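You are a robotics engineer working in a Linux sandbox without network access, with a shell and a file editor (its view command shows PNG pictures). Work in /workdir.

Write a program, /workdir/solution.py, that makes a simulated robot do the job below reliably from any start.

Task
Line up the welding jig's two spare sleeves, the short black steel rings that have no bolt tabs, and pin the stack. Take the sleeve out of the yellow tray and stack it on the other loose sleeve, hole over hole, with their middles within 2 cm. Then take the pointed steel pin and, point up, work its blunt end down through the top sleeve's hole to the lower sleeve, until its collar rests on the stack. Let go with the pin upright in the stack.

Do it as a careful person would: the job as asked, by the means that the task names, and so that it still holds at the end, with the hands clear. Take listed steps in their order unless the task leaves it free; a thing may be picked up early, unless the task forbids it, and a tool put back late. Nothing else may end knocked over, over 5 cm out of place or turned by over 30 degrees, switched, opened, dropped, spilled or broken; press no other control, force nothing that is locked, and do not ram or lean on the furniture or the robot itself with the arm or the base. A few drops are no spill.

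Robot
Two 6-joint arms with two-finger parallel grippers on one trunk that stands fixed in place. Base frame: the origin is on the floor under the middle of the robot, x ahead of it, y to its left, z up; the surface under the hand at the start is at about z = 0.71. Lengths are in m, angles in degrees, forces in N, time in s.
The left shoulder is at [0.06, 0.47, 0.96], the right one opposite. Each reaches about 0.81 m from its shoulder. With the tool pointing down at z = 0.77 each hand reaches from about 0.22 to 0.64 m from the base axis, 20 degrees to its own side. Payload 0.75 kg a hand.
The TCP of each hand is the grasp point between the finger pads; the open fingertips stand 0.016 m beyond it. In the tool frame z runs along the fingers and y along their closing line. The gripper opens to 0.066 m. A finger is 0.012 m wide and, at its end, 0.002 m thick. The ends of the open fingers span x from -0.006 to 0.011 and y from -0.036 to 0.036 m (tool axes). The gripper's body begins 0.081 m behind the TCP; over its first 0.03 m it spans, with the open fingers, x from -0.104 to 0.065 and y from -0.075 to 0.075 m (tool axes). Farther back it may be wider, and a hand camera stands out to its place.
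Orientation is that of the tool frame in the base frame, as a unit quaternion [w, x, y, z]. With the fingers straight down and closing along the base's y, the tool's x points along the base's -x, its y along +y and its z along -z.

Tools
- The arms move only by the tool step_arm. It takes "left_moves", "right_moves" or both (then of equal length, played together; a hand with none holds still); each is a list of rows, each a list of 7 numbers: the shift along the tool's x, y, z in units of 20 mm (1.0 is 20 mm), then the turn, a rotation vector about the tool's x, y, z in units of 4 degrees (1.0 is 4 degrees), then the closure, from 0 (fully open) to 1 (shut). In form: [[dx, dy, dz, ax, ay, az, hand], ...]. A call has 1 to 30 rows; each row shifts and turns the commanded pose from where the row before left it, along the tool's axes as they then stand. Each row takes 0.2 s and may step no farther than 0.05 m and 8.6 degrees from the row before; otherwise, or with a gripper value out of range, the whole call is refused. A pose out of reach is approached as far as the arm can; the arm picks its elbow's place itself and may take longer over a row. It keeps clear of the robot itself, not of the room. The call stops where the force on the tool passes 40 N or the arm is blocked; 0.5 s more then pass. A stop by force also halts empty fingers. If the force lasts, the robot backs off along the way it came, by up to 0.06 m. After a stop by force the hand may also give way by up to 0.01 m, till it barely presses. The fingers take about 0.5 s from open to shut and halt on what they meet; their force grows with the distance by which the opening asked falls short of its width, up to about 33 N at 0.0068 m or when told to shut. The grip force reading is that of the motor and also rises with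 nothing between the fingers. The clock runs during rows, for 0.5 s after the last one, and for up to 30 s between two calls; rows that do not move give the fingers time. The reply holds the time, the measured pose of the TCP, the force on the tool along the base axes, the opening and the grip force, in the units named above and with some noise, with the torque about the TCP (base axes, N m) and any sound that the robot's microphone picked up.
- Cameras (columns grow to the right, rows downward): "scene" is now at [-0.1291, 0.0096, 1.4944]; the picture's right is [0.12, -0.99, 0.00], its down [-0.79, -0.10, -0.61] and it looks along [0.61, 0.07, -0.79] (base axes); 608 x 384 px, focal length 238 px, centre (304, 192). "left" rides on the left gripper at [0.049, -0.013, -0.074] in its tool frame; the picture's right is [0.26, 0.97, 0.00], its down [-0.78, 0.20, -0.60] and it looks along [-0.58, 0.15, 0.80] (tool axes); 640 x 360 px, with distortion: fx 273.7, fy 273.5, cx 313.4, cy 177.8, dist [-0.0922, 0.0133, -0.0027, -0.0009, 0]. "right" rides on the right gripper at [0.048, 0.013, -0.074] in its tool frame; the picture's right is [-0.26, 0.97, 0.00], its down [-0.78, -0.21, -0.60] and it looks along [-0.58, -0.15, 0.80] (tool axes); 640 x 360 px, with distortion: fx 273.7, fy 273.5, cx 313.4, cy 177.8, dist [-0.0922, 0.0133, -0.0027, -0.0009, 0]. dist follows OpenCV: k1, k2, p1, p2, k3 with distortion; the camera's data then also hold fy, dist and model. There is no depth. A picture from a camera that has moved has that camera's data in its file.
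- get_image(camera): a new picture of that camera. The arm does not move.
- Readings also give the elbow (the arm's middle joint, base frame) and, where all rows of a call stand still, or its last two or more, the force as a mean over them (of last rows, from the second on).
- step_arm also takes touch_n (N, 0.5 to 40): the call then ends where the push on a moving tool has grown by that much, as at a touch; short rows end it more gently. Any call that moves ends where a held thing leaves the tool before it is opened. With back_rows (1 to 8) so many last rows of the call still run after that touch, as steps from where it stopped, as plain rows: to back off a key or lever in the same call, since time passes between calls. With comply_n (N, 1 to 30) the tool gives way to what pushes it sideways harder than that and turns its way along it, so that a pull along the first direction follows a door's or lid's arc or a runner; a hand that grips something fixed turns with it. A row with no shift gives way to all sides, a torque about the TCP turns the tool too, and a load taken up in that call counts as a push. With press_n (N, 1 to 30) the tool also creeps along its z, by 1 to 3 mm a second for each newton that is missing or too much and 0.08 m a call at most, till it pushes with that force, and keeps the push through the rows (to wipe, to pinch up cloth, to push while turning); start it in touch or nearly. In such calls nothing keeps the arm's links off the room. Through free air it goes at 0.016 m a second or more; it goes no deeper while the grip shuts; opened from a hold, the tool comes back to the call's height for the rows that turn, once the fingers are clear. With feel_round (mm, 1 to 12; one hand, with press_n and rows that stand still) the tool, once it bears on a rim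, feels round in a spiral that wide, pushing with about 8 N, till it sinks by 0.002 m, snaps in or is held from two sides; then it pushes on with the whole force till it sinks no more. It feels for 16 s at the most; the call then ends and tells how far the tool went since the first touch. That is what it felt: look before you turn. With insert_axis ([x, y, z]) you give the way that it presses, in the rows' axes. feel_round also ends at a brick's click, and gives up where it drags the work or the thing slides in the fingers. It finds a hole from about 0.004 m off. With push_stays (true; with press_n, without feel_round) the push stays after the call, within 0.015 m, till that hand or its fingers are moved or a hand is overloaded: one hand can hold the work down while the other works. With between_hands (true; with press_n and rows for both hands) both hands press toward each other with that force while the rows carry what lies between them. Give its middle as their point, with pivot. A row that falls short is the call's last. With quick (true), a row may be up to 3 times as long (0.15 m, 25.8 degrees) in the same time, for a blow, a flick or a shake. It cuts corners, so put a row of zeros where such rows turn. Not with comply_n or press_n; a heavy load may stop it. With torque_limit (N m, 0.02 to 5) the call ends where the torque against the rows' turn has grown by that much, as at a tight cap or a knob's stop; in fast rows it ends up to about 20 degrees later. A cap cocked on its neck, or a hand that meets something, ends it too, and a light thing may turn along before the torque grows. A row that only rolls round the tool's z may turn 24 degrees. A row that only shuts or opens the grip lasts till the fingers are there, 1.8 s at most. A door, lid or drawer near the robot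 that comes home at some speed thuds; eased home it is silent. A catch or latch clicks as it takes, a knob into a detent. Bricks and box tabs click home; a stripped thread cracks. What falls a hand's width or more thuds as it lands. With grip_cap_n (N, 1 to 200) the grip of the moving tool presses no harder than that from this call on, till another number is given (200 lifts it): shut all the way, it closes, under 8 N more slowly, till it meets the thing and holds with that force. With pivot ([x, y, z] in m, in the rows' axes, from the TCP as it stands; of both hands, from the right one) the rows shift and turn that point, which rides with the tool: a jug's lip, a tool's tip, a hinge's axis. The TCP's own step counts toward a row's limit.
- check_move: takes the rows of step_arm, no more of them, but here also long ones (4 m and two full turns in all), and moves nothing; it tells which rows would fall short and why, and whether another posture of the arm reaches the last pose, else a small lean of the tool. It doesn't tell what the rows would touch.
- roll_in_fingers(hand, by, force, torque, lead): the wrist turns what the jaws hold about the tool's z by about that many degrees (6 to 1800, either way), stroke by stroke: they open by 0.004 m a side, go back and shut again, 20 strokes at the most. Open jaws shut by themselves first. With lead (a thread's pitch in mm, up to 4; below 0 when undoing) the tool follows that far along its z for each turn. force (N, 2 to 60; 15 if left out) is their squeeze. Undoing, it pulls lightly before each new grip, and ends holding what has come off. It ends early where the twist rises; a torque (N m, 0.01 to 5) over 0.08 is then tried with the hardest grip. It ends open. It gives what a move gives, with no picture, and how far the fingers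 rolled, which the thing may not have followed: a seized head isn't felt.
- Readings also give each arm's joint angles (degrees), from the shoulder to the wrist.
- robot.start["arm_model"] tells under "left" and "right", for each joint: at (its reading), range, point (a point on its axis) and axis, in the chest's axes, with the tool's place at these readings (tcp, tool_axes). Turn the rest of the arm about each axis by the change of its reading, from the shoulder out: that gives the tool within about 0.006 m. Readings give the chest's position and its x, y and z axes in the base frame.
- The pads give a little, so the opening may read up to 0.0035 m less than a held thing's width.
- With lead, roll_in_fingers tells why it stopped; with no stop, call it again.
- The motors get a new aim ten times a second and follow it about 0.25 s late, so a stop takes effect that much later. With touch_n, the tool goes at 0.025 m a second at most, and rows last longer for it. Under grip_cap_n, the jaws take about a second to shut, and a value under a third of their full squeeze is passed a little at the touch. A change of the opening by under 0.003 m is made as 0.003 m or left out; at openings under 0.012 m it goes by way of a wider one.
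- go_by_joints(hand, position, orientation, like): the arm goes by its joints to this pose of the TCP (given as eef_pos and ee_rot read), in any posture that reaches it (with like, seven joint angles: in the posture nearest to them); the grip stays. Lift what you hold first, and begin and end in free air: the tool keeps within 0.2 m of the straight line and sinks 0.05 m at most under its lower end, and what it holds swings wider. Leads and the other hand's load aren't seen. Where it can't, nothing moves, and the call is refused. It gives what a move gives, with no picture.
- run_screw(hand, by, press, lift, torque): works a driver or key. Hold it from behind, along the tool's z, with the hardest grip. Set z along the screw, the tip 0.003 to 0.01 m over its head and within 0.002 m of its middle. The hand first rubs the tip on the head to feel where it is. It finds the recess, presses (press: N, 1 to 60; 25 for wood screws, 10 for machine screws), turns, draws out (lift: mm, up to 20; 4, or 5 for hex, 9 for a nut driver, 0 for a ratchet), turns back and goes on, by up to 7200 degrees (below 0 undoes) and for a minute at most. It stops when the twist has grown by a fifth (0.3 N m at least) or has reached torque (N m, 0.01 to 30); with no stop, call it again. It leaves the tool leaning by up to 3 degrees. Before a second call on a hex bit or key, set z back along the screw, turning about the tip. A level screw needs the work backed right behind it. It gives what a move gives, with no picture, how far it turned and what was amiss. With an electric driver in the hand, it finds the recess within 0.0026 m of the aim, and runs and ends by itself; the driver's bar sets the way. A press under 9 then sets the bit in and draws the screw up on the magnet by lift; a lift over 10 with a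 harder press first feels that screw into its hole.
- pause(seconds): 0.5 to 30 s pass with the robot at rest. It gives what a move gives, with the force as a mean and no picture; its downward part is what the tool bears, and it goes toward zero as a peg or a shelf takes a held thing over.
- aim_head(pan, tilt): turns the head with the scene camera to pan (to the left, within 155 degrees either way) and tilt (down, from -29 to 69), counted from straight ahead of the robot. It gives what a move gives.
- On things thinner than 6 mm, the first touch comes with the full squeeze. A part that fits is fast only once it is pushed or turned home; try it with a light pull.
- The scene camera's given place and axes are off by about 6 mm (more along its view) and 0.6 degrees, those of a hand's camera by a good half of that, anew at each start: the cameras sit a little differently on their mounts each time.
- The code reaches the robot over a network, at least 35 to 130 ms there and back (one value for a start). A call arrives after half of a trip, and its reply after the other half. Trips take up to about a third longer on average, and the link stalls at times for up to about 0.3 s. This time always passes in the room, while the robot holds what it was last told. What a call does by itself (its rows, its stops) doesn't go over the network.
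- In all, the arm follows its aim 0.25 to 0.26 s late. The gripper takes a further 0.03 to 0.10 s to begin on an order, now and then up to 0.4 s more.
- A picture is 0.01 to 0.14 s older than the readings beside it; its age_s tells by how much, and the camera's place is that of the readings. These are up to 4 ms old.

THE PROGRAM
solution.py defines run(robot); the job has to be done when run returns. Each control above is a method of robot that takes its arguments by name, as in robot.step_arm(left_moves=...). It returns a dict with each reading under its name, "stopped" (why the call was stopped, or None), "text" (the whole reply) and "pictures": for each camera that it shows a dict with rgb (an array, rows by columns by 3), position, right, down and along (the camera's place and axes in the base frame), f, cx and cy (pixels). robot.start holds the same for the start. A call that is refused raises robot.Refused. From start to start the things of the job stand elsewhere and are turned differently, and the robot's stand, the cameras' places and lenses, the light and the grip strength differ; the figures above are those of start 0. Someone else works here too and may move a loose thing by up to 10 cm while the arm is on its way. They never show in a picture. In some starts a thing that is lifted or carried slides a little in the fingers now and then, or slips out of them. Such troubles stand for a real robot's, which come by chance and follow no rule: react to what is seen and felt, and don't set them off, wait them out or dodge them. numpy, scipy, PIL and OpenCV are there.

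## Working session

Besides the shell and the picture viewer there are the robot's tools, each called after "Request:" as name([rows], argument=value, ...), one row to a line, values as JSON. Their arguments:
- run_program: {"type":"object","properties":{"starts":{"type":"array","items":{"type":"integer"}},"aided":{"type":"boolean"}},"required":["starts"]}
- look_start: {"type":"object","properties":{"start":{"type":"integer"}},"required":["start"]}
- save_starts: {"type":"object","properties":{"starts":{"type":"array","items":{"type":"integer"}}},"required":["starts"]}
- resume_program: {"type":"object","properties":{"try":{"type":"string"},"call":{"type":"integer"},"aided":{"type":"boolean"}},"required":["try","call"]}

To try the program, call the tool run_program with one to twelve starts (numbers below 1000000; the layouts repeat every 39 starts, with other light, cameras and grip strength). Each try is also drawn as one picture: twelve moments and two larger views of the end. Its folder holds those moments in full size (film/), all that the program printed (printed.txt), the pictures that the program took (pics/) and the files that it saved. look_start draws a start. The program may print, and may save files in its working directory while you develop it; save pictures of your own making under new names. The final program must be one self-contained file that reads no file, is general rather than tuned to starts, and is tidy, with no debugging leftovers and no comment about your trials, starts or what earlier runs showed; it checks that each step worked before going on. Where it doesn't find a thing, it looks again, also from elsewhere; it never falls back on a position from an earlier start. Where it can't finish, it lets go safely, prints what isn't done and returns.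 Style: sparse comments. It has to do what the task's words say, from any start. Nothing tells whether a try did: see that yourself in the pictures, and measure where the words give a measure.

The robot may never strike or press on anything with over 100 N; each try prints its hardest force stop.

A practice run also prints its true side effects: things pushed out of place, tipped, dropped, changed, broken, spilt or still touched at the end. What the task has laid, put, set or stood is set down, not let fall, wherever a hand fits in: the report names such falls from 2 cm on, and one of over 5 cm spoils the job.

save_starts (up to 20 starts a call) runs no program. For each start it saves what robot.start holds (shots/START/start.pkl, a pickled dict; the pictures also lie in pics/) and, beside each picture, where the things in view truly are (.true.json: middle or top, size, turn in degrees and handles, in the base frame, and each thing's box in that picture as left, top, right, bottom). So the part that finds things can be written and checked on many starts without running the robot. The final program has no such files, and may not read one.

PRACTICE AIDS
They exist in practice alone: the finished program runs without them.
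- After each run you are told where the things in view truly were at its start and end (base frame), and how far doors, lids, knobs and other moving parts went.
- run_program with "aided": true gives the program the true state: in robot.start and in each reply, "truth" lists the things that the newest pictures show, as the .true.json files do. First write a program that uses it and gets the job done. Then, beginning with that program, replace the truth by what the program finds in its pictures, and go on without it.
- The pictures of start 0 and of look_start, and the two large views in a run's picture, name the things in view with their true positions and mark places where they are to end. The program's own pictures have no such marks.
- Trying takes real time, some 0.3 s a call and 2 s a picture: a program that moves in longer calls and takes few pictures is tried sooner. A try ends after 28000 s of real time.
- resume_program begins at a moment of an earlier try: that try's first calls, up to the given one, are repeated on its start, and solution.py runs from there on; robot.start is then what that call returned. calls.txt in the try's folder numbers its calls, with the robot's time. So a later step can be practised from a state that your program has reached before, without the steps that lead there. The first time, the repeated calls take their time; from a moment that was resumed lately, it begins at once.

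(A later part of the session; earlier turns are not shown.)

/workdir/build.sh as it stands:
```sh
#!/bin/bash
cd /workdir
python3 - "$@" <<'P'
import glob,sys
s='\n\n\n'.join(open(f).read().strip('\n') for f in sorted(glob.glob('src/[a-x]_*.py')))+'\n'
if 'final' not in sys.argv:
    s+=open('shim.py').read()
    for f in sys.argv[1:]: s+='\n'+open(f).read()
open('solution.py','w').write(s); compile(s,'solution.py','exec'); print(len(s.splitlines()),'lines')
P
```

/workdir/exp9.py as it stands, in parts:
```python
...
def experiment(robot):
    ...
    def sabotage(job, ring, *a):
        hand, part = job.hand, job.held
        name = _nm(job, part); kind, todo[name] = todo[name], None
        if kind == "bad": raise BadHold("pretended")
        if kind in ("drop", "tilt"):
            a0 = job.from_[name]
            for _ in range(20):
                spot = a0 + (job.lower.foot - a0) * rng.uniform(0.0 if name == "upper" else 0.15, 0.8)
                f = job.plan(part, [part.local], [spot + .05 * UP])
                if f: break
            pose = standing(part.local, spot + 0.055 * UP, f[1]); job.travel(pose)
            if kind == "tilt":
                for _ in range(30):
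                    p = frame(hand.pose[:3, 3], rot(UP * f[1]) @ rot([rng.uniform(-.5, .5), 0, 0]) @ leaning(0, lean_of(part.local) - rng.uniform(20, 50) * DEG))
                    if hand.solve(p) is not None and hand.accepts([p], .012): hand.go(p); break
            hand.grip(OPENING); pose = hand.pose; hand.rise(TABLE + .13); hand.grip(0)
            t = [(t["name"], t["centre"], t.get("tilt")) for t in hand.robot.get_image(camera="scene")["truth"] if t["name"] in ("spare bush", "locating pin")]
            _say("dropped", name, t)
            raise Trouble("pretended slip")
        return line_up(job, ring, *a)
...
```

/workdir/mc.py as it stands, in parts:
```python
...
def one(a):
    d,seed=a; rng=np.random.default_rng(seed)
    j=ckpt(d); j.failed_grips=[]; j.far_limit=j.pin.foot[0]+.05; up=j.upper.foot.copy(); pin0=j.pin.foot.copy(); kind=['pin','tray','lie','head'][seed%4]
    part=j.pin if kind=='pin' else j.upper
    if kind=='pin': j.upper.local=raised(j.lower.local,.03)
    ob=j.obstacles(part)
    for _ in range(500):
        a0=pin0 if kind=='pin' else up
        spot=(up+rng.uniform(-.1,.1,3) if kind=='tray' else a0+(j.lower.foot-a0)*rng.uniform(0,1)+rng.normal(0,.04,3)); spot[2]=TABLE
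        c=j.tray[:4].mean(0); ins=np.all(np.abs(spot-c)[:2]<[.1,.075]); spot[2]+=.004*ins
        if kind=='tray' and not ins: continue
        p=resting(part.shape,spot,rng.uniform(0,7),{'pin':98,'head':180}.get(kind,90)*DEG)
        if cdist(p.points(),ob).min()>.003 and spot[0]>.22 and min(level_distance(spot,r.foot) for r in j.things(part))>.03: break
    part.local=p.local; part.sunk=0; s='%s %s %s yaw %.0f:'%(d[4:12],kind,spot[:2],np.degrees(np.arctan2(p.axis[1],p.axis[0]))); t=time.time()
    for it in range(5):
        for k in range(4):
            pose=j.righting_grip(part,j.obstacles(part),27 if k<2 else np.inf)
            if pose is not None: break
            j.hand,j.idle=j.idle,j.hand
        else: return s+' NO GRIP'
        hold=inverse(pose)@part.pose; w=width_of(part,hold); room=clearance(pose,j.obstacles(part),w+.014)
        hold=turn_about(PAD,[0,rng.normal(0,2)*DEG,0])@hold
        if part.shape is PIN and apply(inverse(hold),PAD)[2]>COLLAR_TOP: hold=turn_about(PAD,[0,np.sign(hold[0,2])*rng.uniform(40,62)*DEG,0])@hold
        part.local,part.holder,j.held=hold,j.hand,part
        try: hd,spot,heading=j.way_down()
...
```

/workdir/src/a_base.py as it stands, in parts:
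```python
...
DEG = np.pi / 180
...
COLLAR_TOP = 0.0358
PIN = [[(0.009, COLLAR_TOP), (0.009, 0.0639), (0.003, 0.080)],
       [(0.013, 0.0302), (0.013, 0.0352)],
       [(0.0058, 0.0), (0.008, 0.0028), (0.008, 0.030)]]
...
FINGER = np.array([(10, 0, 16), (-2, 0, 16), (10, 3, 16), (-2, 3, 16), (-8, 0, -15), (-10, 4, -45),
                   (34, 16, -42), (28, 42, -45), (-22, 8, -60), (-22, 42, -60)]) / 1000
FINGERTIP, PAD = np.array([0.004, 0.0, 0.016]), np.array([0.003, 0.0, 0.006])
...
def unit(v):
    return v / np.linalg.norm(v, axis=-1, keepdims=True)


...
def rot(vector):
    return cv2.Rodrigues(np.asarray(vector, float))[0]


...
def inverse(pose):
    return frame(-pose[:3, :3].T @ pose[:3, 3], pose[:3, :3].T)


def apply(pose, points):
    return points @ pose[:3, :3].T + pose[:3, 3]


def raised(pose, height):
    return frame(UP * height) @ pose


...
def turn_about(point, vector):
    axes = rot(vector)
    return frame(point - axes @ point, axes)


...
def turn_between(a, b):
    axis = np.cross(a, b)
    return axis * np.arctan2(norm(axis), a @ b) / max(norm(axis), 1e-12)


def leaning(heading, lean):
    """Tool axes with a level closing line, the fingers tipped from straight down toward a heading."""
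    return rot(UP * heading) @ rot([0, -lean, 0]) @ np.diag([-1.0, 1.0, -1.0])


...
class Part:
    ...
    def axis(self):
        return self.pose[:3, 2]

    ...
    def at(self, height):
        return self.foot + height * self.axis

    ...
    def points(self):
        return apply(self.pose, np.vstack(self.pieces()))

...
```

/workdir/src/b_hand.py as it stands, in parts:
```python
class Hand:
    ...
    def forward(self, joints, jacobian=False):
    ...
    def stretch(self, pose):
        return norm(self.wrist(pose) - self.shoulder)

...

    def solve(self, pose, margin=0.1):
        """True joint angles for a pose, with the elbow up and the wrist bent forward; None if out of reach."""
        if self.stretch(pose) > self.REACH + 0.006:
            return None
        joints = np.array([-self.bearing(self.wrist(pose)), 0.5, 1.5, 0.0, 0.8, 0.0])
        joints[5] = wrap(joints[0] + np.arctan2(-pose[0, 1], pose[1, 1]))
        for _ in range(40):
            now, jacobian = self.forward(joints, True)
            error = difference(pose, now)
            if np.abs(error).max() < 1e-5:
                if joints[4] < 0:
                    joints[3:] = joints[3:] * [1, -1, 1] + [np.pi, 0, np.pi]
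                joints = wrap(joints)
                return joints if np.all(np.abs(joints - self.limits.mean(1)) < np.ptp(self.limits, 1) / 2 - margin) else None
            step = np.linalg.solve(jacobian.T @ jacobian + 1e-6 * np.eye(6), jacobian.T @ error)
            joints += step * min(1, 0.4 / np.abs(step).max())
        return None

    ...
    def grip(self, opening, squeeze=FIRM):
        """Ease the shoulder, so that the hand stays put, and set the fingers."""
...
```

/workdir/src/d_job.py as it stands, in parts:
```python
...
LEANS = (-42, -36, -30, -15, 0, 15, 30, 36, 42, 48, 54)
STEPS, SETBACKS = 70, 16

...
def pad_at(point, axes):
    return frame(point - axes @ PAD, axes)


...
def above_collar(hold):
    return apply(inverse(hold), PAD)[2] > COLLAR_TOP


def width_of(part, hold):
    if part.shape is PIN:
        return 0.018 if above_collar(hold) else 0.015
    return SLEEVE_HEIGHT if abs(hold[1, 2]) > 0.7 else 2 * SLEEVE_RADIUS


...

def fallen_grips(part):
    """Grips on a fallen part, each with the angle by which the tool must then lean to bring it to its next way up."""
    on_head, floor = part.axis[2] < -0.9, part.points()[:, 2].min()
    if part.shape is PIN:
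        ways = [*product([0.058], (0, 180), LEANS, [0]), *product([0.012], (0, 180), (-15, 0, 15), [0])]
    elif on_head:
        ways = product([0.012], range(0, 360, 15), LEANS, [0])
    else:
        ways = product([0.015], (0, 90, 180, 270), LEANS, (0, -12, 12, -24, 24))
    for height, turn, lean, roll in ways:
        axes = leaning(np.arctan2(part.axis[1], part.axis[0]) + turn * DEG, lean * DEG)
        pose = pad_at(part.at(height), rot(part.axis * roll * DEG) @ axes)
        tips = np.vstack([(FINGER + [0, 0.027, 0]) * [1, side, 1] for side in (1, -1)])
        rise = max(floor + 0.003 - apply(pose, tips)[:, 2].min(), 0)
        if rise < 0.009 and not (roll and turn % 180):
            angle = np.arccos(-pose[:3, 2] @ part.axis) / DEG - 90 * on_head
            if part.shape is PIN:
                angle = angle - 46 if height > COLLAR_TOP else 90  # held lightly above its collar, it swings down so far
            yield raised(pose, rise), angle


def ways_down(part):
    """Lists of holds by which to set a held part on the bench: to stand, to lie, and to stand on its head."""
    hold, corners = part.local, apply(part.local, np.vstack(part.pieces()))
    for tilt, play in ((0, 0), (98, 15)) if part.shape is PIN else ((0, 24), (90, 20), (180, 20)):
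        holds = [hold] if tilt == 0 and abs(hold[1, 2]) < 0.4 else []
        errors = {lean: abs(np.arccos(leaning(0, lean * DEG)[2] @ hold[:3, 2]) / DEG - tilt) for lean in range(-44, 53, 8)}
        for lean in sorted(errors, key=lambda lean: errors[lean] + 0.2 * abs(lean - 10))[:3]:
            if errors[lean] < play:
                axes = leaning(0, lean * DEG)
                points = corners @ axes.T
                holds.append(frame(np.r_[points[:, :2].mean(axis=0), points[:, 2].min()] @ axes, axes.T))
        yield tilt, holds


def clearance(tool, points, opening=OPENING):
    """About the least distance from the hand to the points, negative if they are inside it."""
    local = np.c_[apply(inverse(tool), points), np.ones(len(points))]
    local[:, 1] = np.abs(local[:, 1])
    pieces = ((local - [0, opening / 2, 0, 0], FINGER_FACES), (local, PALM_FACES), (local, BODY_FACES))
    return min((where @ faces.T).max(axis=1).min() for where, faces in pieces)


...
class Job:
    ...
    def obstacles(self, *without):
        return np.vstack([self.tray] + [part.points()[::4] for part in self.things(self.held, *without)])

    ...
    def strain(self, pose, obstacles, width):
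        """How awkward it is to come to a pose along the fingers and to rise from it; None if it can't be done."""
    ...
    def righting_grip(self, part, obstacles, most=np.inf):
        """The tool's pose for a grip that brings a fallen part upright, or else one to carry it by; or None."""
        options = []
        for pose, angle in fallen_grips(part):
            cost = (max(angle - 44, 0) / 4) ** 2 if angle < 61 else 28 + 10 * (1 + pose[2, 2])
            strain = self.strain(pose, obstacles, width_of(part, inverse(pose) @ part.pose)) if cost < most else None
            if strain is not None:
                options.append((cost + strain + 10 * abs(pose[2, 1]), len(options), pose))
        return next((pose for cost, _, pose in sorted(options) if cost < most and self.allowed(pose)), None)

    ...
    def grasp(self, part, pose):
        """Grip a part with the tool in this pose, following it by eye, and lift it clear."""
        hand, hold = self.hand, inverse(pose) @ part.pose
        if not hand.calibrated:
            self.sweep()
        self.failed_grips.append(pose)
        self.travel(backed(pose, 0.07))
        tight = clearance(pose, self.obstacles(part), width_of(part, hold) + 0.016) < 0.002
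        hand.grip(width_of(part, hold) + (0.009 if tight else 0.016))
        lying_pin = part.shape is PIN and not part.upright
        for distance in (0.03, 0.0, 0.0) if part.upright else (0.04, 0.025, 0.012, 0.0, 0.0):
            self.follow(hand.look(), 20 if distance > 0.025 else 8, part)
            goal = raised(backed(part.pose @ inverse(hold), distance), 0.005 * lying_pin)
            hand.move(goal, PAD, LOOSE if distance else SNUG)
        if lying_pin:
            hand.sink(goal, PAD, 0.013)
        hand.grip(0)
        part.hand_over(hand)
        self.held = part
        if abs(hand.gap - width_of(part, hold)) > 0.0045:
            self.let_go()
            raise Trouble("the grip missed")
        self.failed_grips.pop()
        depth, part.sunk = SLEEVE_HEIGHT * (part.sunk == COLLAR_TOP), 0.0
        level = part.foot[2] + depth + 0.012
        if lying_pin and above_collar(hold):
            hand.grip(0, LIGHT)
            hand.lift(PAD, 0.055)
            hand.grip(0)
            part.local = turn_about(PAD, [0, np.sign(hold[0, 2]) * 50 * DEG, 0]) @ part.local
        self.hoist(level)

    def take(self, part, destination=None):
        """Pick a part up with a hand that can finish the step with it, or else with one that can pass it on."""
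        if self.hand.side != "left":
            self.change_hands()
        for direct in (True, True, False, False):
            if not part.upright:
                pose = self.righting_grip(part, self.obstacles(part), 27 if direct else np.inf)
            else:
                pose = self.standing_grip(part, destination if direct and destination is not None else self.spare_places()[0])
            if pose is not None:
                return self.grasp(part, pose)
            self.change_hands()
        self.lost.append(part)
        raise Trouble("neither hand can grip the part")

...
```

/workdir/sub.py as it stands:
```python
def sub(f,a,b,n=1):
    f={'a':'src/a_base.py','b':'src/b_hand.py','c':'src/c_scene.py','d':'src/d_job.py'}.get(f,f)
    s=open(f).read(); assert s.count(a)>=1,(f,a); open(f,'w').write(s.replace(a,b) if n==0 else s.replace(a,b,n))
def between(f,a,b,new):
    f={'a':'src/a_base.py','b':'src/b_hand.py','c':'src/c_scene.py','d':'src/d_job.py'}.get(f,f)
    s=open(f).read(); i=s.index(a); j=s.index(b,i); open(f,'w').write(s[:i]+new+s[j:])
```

```bash
cd /workdir && cat > e6.py <<'E'
from sub import *
sub('b','def solve(self, pose, margin=0.1):','def solve(self, pose, margin=(0.1, 0.05, 0.1, 0.1, 0.1, 0.1)):')
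between('d','def fallen_grips(part):','def ways_down','''def fallen_grips(part):
    """Grips on a fallen part, each with a cost; those that serve only to carry it elsewhere cost over CARRY."""
    on_head, floor = part.axis[2] < -0.9, part.points()[:, 2].min()
    if part.shape is PIN:
        turns = (0, 180, 20, 200, -20, 160)
        ways = [*product([0.058], turns, LEANS, (0, -12, 12)), *product([0.012], turns, (-15, 0, 15), (0, -12, 12))]
    elif on_head:
        ways = product([0.012], range(0, 360, 15), LEANS, [0])
    else:
        ways = [*product([0.015], (0, 180), LEANS, (0, -12, 12, -24, 24)), *product([0.015], (90, 270), LEANS, [0])]
    for height, turn, lean, roll in ways:
        axes = rot(part.axis * roll * DEG) @ leaning(np.arctan2(part.axis[1], part.axis[0]) + turn * DEG, lean * DEG)
        pose = pad_at(part.at(height), axes)
        fingers = (FINGER + [0, width_of(part, inverse(pose) @ part.pose) / 2 + 0.007, 0])
        rise = max(floor + 0.003 - apply(pose, np.vstack([fingers, fingers * [1, -1, 1]]))[:, 2].min(), 0)
        angle = np.arccos(-axes[:, 2] @ part.axis) / DEG - 90 * on_head  # the lean that would set it on its next side
        if part.shape is PIN:
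            angle = angle - 46 if height > COLLAR_TOP else 90  # held lightly above the collar, it swings so far by itself
        cost = (max(angle - 44, 0) / 4) ** 2 if angle < 61 else CARRY + (lean / 20) ** 2
        if rise < 0.01:
            yield cost + abs(roll) / 5 + 6 * (turn % 90 != 0 and not on_head), raised(pose, rise)


''')
sub('d','STEPS, SETBACKS =','CARRY = 28\nSTEPS, SETBACKS =')
sub('d','''        for pose, angle in fallen_grips(part):
            cost = (max(angle - 44, 0) / 4) ** 2 if angle < 61 else 28 + 10 * (1 + pose[2, 2])
''','''        for cost, pose in fallen_grips(part):
''')
sub('d','cost + strain + 10 * abs(pose[2, 1]), len','cost + strain, len')
sub('d','27 if direct else np.inf','CARRY if direct else np.inf')
sub('d','''        if lying_pin and above_collar(hold):
''','''        if lying_pin:
            part.local = turn_about(PAD, turn_between(part.local[:3, 2], unit(part.local[:3, 2] * [1, 0, 1]))) @ part.local
        if lying_pin and above_collar(hold):
''')
sub('d','''        tight = clearance(pose, self.obstacles(part), width_of(part, hold) + 0.016) < 0.002
        hand.grip(width_of(part, hold) + (0.009 if tight else 0.016))
''','''        tight = clearance(pose, self.obstacles(part), width_of(part, hold) + 0.016) < 0.002
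        hand.grip(width_of(part, hold) + (0.01 if tight else 0.016))
''')
sub('mc.py',"27 if k<2","CARRY if k<2"); sub('mc.py',"kind=['pin','tray','lie','head'][seed%4]","kind=(sys.argv[3:] or ['pin','tray','lie','head'])[seed%len(sys.argv[3:] or range(4))]")
E
python3 e6.py; cat > t39.py <<'E'
from mc import *
for d in sys.argv[1:]:
    f=sorted(glob.glob('runs/'+d+'/ck_*'),key=lambda f:int(f.split('_')[-1][:-4]))
    j=next(j for j in map(ckpt,[x[5:] for x in f]) if j.pin and not j.pin.upright and not j.lost); p=j.pin; ob=j.obstacles(p)
    for k in range(2):
        t=time.time(); pose=j.righting_grip(p,ob); h=j.hand
        print(d,h.side,None if pose is None else (pose[:3,2],(inverse(pose)@p.pose)[:3,2],round(j.strain(pose,ob,.018) or -1),round(1e3*clearance(pose,ob,.032)),np.degrees(h.solve(pose)).round(),round(h.stretch(pose),3)),'%.1fs'%(time.time()-t))
        j.hand,j.idle=j.idle,j.hand
h=j.hand
for q2 in (25,30,35,40,45,50,55,60): print(q2,round(h.stretch(h.forward(np.radians([0,40,q2,0,60,0]))),3),end='; ')
E
python3 t39.py 031_start20 031_start16 031_start25 031_start9;  OMP_NUM_THREADS=1 timeout 500 python3 mc.py 0 48 pin | cut -c1-175 | awk '/LOOP|NO|\].*\].*\]/'
```

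```text
031_start20 left (array([ 0.14, -0.15, -0.98]), array([ 0.93, -0.34,  0.14]), 11, 1, array([43., 58., 60.,  1., 50., 66.]), 0.553) 0.1s
031_start20 right (array([ 0.21,  0.49, -0.85]), array([ 0.93,  0.  , -0.37]), 3, 5, array([ 48.,  58.,  67.,  22.,  27., -12.]), 0.537) 0.4s
031_start16 left (array([ 0.1 , -0.31, -0.94]), array([ 0.99,  0.  , -0.12]), 3, 17, array([ 40.,  56.,  65.,  15.,  43., -81.]), 0.54) 0.2s
031_start16 right (array([ 0.28,  0.17, -0.95]), array([-0.92, -0.  ,  0.39]), 5, 13, array([ 52.,  67.,  43.,  -8.,  52., -16.]), 0.582) 0.2s
031_start25 left (array([ 0.01, -0.26, -0.97]), array([-0.86,  0.34,  0.38]), 7, 3, array([ 46.,  62.,  52.,  12.,  55., -49.]), 0.568) 0.1s
031_start25 right (array([-0.21,  0.55, -0.81]), array([-0.89,  0.  , -0.46]), 4, 12, array([35., 66., 52., 42., 59., 83.]), 0.567) 0.4s
031_start9 left (array([ 0.29, -0.44, -0.85]), array([-0.78,  0.  ,  0.62]), 2, 15, array([ 37.,  63.,  56.,  20.,  33., -58.]), 0.56) 0.2s
031_start9 right None 0.0s
25 0.601; 30 0.598; 35 0.593; 40 0.587; 45 0.58; 50 0.571; 55 0.562; 60 0.552; start11/ pin [0.3 0. ] yaw 22: [l hold 99 room 9 -> 94] [l roll hold 40 room 5 -> 0] ok 1s 11
start23/ pin [0.57 0.06] yaw -134: NO GRIP
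start23/ pin [0.59 0.13] yaw 1: [l hold 115 room 7 -> 95] [l roll hold 54 room 14 -> 0] ok 1s 6
start23/ pin [0.51 0.06] yaw 13: [l roll hold 98 room 14 -> 94] [l hold 54 room 20 -> 0] ok 1s 5
start28/ pin [ 0.37 -0.11] yaw -88: [r roll hold -57 room 2 -> 100] [r hold 39 room 14 -> 0] ok 2s 5
start30/ pin [0.53 0.13] yaw -166: [l hold -83 room 16 -> 95] [l roll hold -31 room 8 -> 0] ok 1s 5
start30/ pin [0.54 0.02] yaw 39: NO GRIP
start36/ pin [0.55 0.1 ] yaw -25: [l hold 116 room 14 -> 96] [l hold 42 room 37 -> 0] ok 1s 6
start5/c pin [ 0.38 -0.03] yaw -83: [l hold 111 room 24 -> 99] [l hold 48 room 30 -> 0] ok 1s 6
start6/c pin [ 0.5  -0.12] yaw 28: [r roll hold -56 room 5 -> 99] [r hold -39 room 12 -> 0] ok 4s 18
```

```bash
cd /workdir && sed -i 's/if hand.solve(p) is not None and hand.accepts/if hand.solve(p) is not None and hand.stretch(p) < .58 and hand.accepts/' exp9.py && ./build.sh exp9.py
```

```text
1489 lines
```

Request:
run_program(starts=[20,16,25,9,7,27,31,38], aided=true)

```text
start 20: the program ran to its end; ended at 288 s after 272 calls; force stops 0; side effects: none; picture: runs/032_start20/film.png
truly, at the start (base frame, m): spare bush middle [0.33, 0.18, 0.729], turned -90.0 degrees; spare bush middle [0.41, 0.067, 0.725], turned 176.0 degrees; locating pin middle [0.53, 0.13, 0.75], turned -90.0 degrees; pin tray middle [0.35, 0.18, 0.727], turned -90.0 degrees; shim middle [0.5, -0.265, 0.711], turned -65.0 degrees
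truly, at the end (base frame, m): spare bush middle [0.412, 0.064, 0.755], turned -104.0 degrees; spare bush middle [0.41, 0.067, 0.725], turned 176.0 degrees; locating pin middle [0.412, 0.063, 0.78], turned -84.0 degrees; pin tray middle [0.35, 0.18, 0.727], turned -90.0 degrees; gusset bracket middle [0.65, 0.15, 0.728], turned -78.0 degrees; shim middle [0.5, -0.265, 0.711], turned -65.0 degrees; shim middle [0.61, -0.325, 0.712], turned -125.0 degrees
{'upper': None, 'pin': 'drop'}
advance: pretended slip
advance: a pose is out of the left arm's reach
Done: the sleeves are stacked and pinned.

start 16: the program ran to its end; ended at 434 s after 424 calls; force stops 0; side effects: none; picture: runs/032_start16/film.png
truly, at the start (base frame, m): spare bush middle [0.33, 0.23, 0.729], turned -90.0 degrees; spare bush middle [0.434, -0.074, 0.725], turned 101.0 degrees; locating pin middle [0.53, 0.18, 0.75], turned -90.0 degrees; pin tray middle [0.35, 0.23, 0.727], turned -90.0 degrees; shim middle [0.5, -0.215, 0.711], turned -65.0 degrees; gusset bracket middle [0.65, 0.2, 0.728], turned -78.0 degrees; shim middle [0.61, -0.275, 0.712], turned -125.0 degrees
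truly, at the end (base frame, m): spare bush middle [0.431, -0.074, 0.755], turned -60.0 degrees; spare bush middle [0.433, -0.074, 0.725], turned 105.0 degrees; locating pin middle [0.431, -0.073, 0.78], turned -10.0 degrees; shim middle [0.5, -0.215, 0.711], turned -65.0 degrees; pin tray middle [0.35, 0.23, 0.727], turned -90.0 degrees; shim middle [0.61, -0.275, 0.712], turned -125.0 degrees
truly, parts that move: front right hand clamp turns from 0 (shut) to 75 (open) degrees: -0 at the start, -0 to -0 on the way, -0 at the end
{'upper': None, 'pin': 'drop'}
advance: the left arm did not get there: stopped in row 3 (left hand): the held thing left the tool; the commanded pose is now the measured one
advance: pretended slip
advance: the left arm did not get there: stopped in row 2 (left hand): the held thing left the tool; the commanded pose is now the measured one
Done: the sleeves are stacked and pinned.

start 25: the program ran to its end; ended at 276 s after 247 calls; force stops 0; side effects: none; picture: runs/032_start25/film.png
truly, at the start (base frame, m): spare bush middle [0.33, 0.18, 0.729], turned -90.0 degrees; spare bush middle [0.421, -0.009, 0.725], turned -154.0 degrees; locating pin middle [0.53, 0.13, 0.75], turned -90.0 degrees; pin tray middle [0.35, 0.18, 0.727], turned -90.0 degrees; gusset bracket middle [0.65, 0.15, 0.728], turned -78.0 degrees; shim middle [0.5, -0.265, 0.711], turned -65.0 degrees
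truly, at the end (base frame, m): spare bush middle [0.421, -0.011, 0.755], turned -96.0 degrees; spare bush middle [0.421, -0.009, 0.725], turned -154.0 degrees; locating pin middle [0.421, -0.011, 0.78], turned -108.0 degrees; pin tray middle [0.35, 0.18, 0.727], turned -90.0 degrees; shim middle [0.5, -0.265, 0.711], turned -65.0 degrees; gusset bracket middle [0.65, 0.15, 0.728], turned -78.0 degrees; shim middle [0.61, -0.325, 0.712], turned -125.0 degrees
{'upper': None, 'pin': 'tilt'}
advance: pretended slip
Done: the sleeves are stacked and pinned.

start 9: the program ran to its end; ended at 627 s after 593 calls; force stops 0; side effects: none; picture: runs/032_start9/film.png
truly, at the start (base frame, m): spare bush middle [0.38, 0.28, 0.729], turned -90.0 degrees; spare bush middle [0.432, -0.01, 0.725], turned 140.0 degrees; locating pin middle [0.58, 0.23, 0.75], turned -90.0 degrees; pin tray middle [0.4, 0.28, 0.727], turned -90.0 degrees; shim middle [0.55, -0.165, 0.711], turned -65.0 degrees; gusset bracket middle [0.7, 0.25, 0.728], turned -78.0 degrees
truly, at the end (base frame, m): spare bush middle [0.427, -0.008, 0.755], turned -156.0 degrees; spare bush middle [0.427, -0.007, 0.725], turned 133.0 degrees; locating pin middle [0.426, -0.007, 0.78], turned -18.0 degrees; shim middle [0.55, -0.165, 0.711], turned -65.0 degrees; pin tray middle [0.4, 0.28, 0.727], turned -90.0 degrees; shim middle [0.66, -0.225, 0.712], turned -125.0 degrees
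truly, parts that move: front right hand clamp turns from 0 (shut) to 75 (open) degrees: -0 at the start, -0 to -0 on the way, -0 at the end
{'upper': None, 'pin': 'tilt'}
advance: pretended slip
advance: a part was not found again
advance: a part has moved
advance: a part has moved
advance: a part has moved
Done: the sleeves are stacked and pinned.

start 7: the program ran to its end; ended at 223 s after 214 calls; force stops 0; side effects: none; picture: runs/032_start7/film.png
truly, at the start (base frame, m): spare bush middle [0.33, 0.23, 0.729], turned -90.0 degrees; spare bush middle [0.481, -0.022, 0.725], turned -132.0 degrees; locating pin middle [0.53, 0.18, 0.75], turned -90.0 degrees; pin tray middle [0.35, 0.23, 0.727], turned -90.0 degrees; gusset bracket middle [0.65, 0.2, 0.728], turned -78.0 degrees; shim middle [0.5, -0.215, 0.711], turned -65.0 degrees
truly, at the end (base frame, m): spare bush middle [0.481, -0.021, 0.755], turned -49.0 degrees; spare bush middle [0.481, -0.022, 0.725], turned -132.0 degrees; locating pin middle [0.481, -0.021, 0.78], turned -112.0 degrees; shim middle [0.5, -0.215, 0.711], turned -65.0 degrees; pin tray middle [0.35, 0.23, 0.727], turned -90.0 degrees; gusset bracket middle [0.65, 0.2, 0.728], turned -78.0 degrees; shim middle [0.61, -0.275, 0.712], turned -125.0 degrees
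{'upper': None, 'pin': 'tilt'}
advance: pretended slip
Done: the sleeves are stacked and pinned.

start 27: the program ran to its end; ended at 514 s after 485 calls; force stops 0; side effects: none; picture: runs/032_start27/film.png
truly, at the start (base frame, m): spare bush middle [0.23, 0.13, 0.729], turned -90.0 degrees; spare bush middle [0.343, -0.086, 0.725], turned -3.0 degrees; locating pin middle [0.43, 0.08, 0.75], turned -90.0 degrees; pin tray middle [0.25, 0.13, 0.727], turned -90.0 degrees; shim middle [0.4, -0.315, 0.711], turned -65.0 degrees; gusset bracket middle [0.55, 0.1, 0.728], turned -78.0 degrees; front right hand clamp middle [0.673, -0.169, 1.195], turned to -0.0 degrees (shut 0.0, open 75.0); shim middle [0.51, -0.375, 0.712], turned -125.0 degrees
truly, at the end (base frame, m): spare bush middle [0.343, -0.087, 0.755], turned -19.0 degrees; spare bush middle [0.343, -0.086, 0.725], turned -4.0 degrees; locating pin middle [0.343, -0.086, 0.78], turned -107.0 degrees; pin tray middle [0.257, 0.131, 0.727], turned -86.0 degrees; shim middle [0.4, -0.315, 0.711], turned -65.0 degrees; gusset bracket middle [0.55, 0.1, 0.728], turned -78.0 degrees; shim middle [0.51, -0.375, 0.712], turned -125.0 degrees
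truly, parts that move: front right hand clamp turns from 0 (shut) to 75 (open) degrees: -0 at the start, -0 to -0 on the way, -0 at the end
{'upper': None, 'pin': 'tilt'}
advance: pretended slip
advance: something is in the hand's way
advance: a part has moved
Done: the sleeves are stacked and pinned.

start 31: the program ran to its end; ended at 251 s after 230 calls; force stops 0; side effects: none; picture: runs/032_start31/film.png
truly, at the start (base frame, m): spare bush middle [0.28, 0.13, 0.729], turned -90.0 degrees; spare bush middle [0.376, -0.005, 0.725], turned 55.0 degrees; locating pin middle [0.48, 0.08, 0.75], turned -90.0 degrees; pin tray middle [0.3, 0.13, 0.727], turned -90.0 degrees; shim middle [0.45, -0.315, 0.711], turned -65.0 degrees; gusset bracket middle [0.6, 0.1, 0.728], turned -78.0 degrees; gusset bracket middle [0.5, 0.64, 0.758], turned -90.0 degrees; shim middle [0.56, -0.375, 0.712], turned -125.0 degrees
truly, at the end (base frame, m): spare bush middle [0.375, -0.004, 0.755], turned -103.0 degrees; spare bush middle [0.376, -0.005, 0.725], turned 55.0 degrees; locating pin middle [0.374, -0.004, 0.78], turned -101.0 degrees; pin tray middle [0.3, 0.13, 0.727], turned -90.0 degrees; gusset bracket middle [0.6, 0.1, 0.728], turned -78.0 degrees; shim middle [0.45, -0.315, 0.711], turned -65.0 degrees; shim middle [0.56, -0.375, 0.712], turned -125.0 degrees
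{'upper': None, 'pin': 'tilt'}
advance: pretended slip
Done: the sleeves are stacked and pinned.

start 38: the program ran to its end; ended at 1709 s after 1608 calls; force stops 0; side effects: none; picture: runs/032_start38/film.png
truly, at the start (base frame, m): spare bush middle [0.28, 0.08, 0.729], turned -90.0 degrees; spare bush middle [0.331, -0.033, 0.725], turned -105.0 degrees; locating pin middle [0.48, 0.03, 0.75], turned -90.0 degrees; pin tray middle [0.3, 0.08, 0.727], turned -90.0 degrees; gusset bracket middle [0.6, 0.05, 0.728], turned -78.0 degrees; shim middle [0.45, -0.365, 0.711], turned -65.0 degrees; gusset bracket middle [0.5, 0.59, 0.758], turned -90.0 degrees
truly, at the end (base frame, m): spare bush middle [0.331, -0.035, 0.755], turned -147.0 degrees; spare bush middle [0.331, -0.033, 0.725], turned -106.0 degrees; locating pin middle [0.331, -0.035, 0.78], turned -72.0 degrees; pin tray middle [0.299, 0.085, 0.727], turned -87.0 degrees; shim middle [0.45, -0.365, 0.711], turned -65.0 degrees; shim middle [0.56, -0.425, 0.712], turned -125.0 degrees
truly, parts that move: front right hand clamp turns from 0 (shut) to 75 (open) degrees: -0 at the start, -0 to -0 on the way, -0 at the end
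{'upper': None, 'pin': 'tilt'}
advance: pretended slip
advance: a part is not where it was
advance: no posture of the arm reaches the ring
advance: something is in the hand's way
advance: a part is not where it was
advance: something is in the hand's way
advance: a part is not where it was
advance: a part is not where it was
advance: something is in the hand's way
advance: a part is not where it was
Done: the sleeves are stacked and pinned.
```

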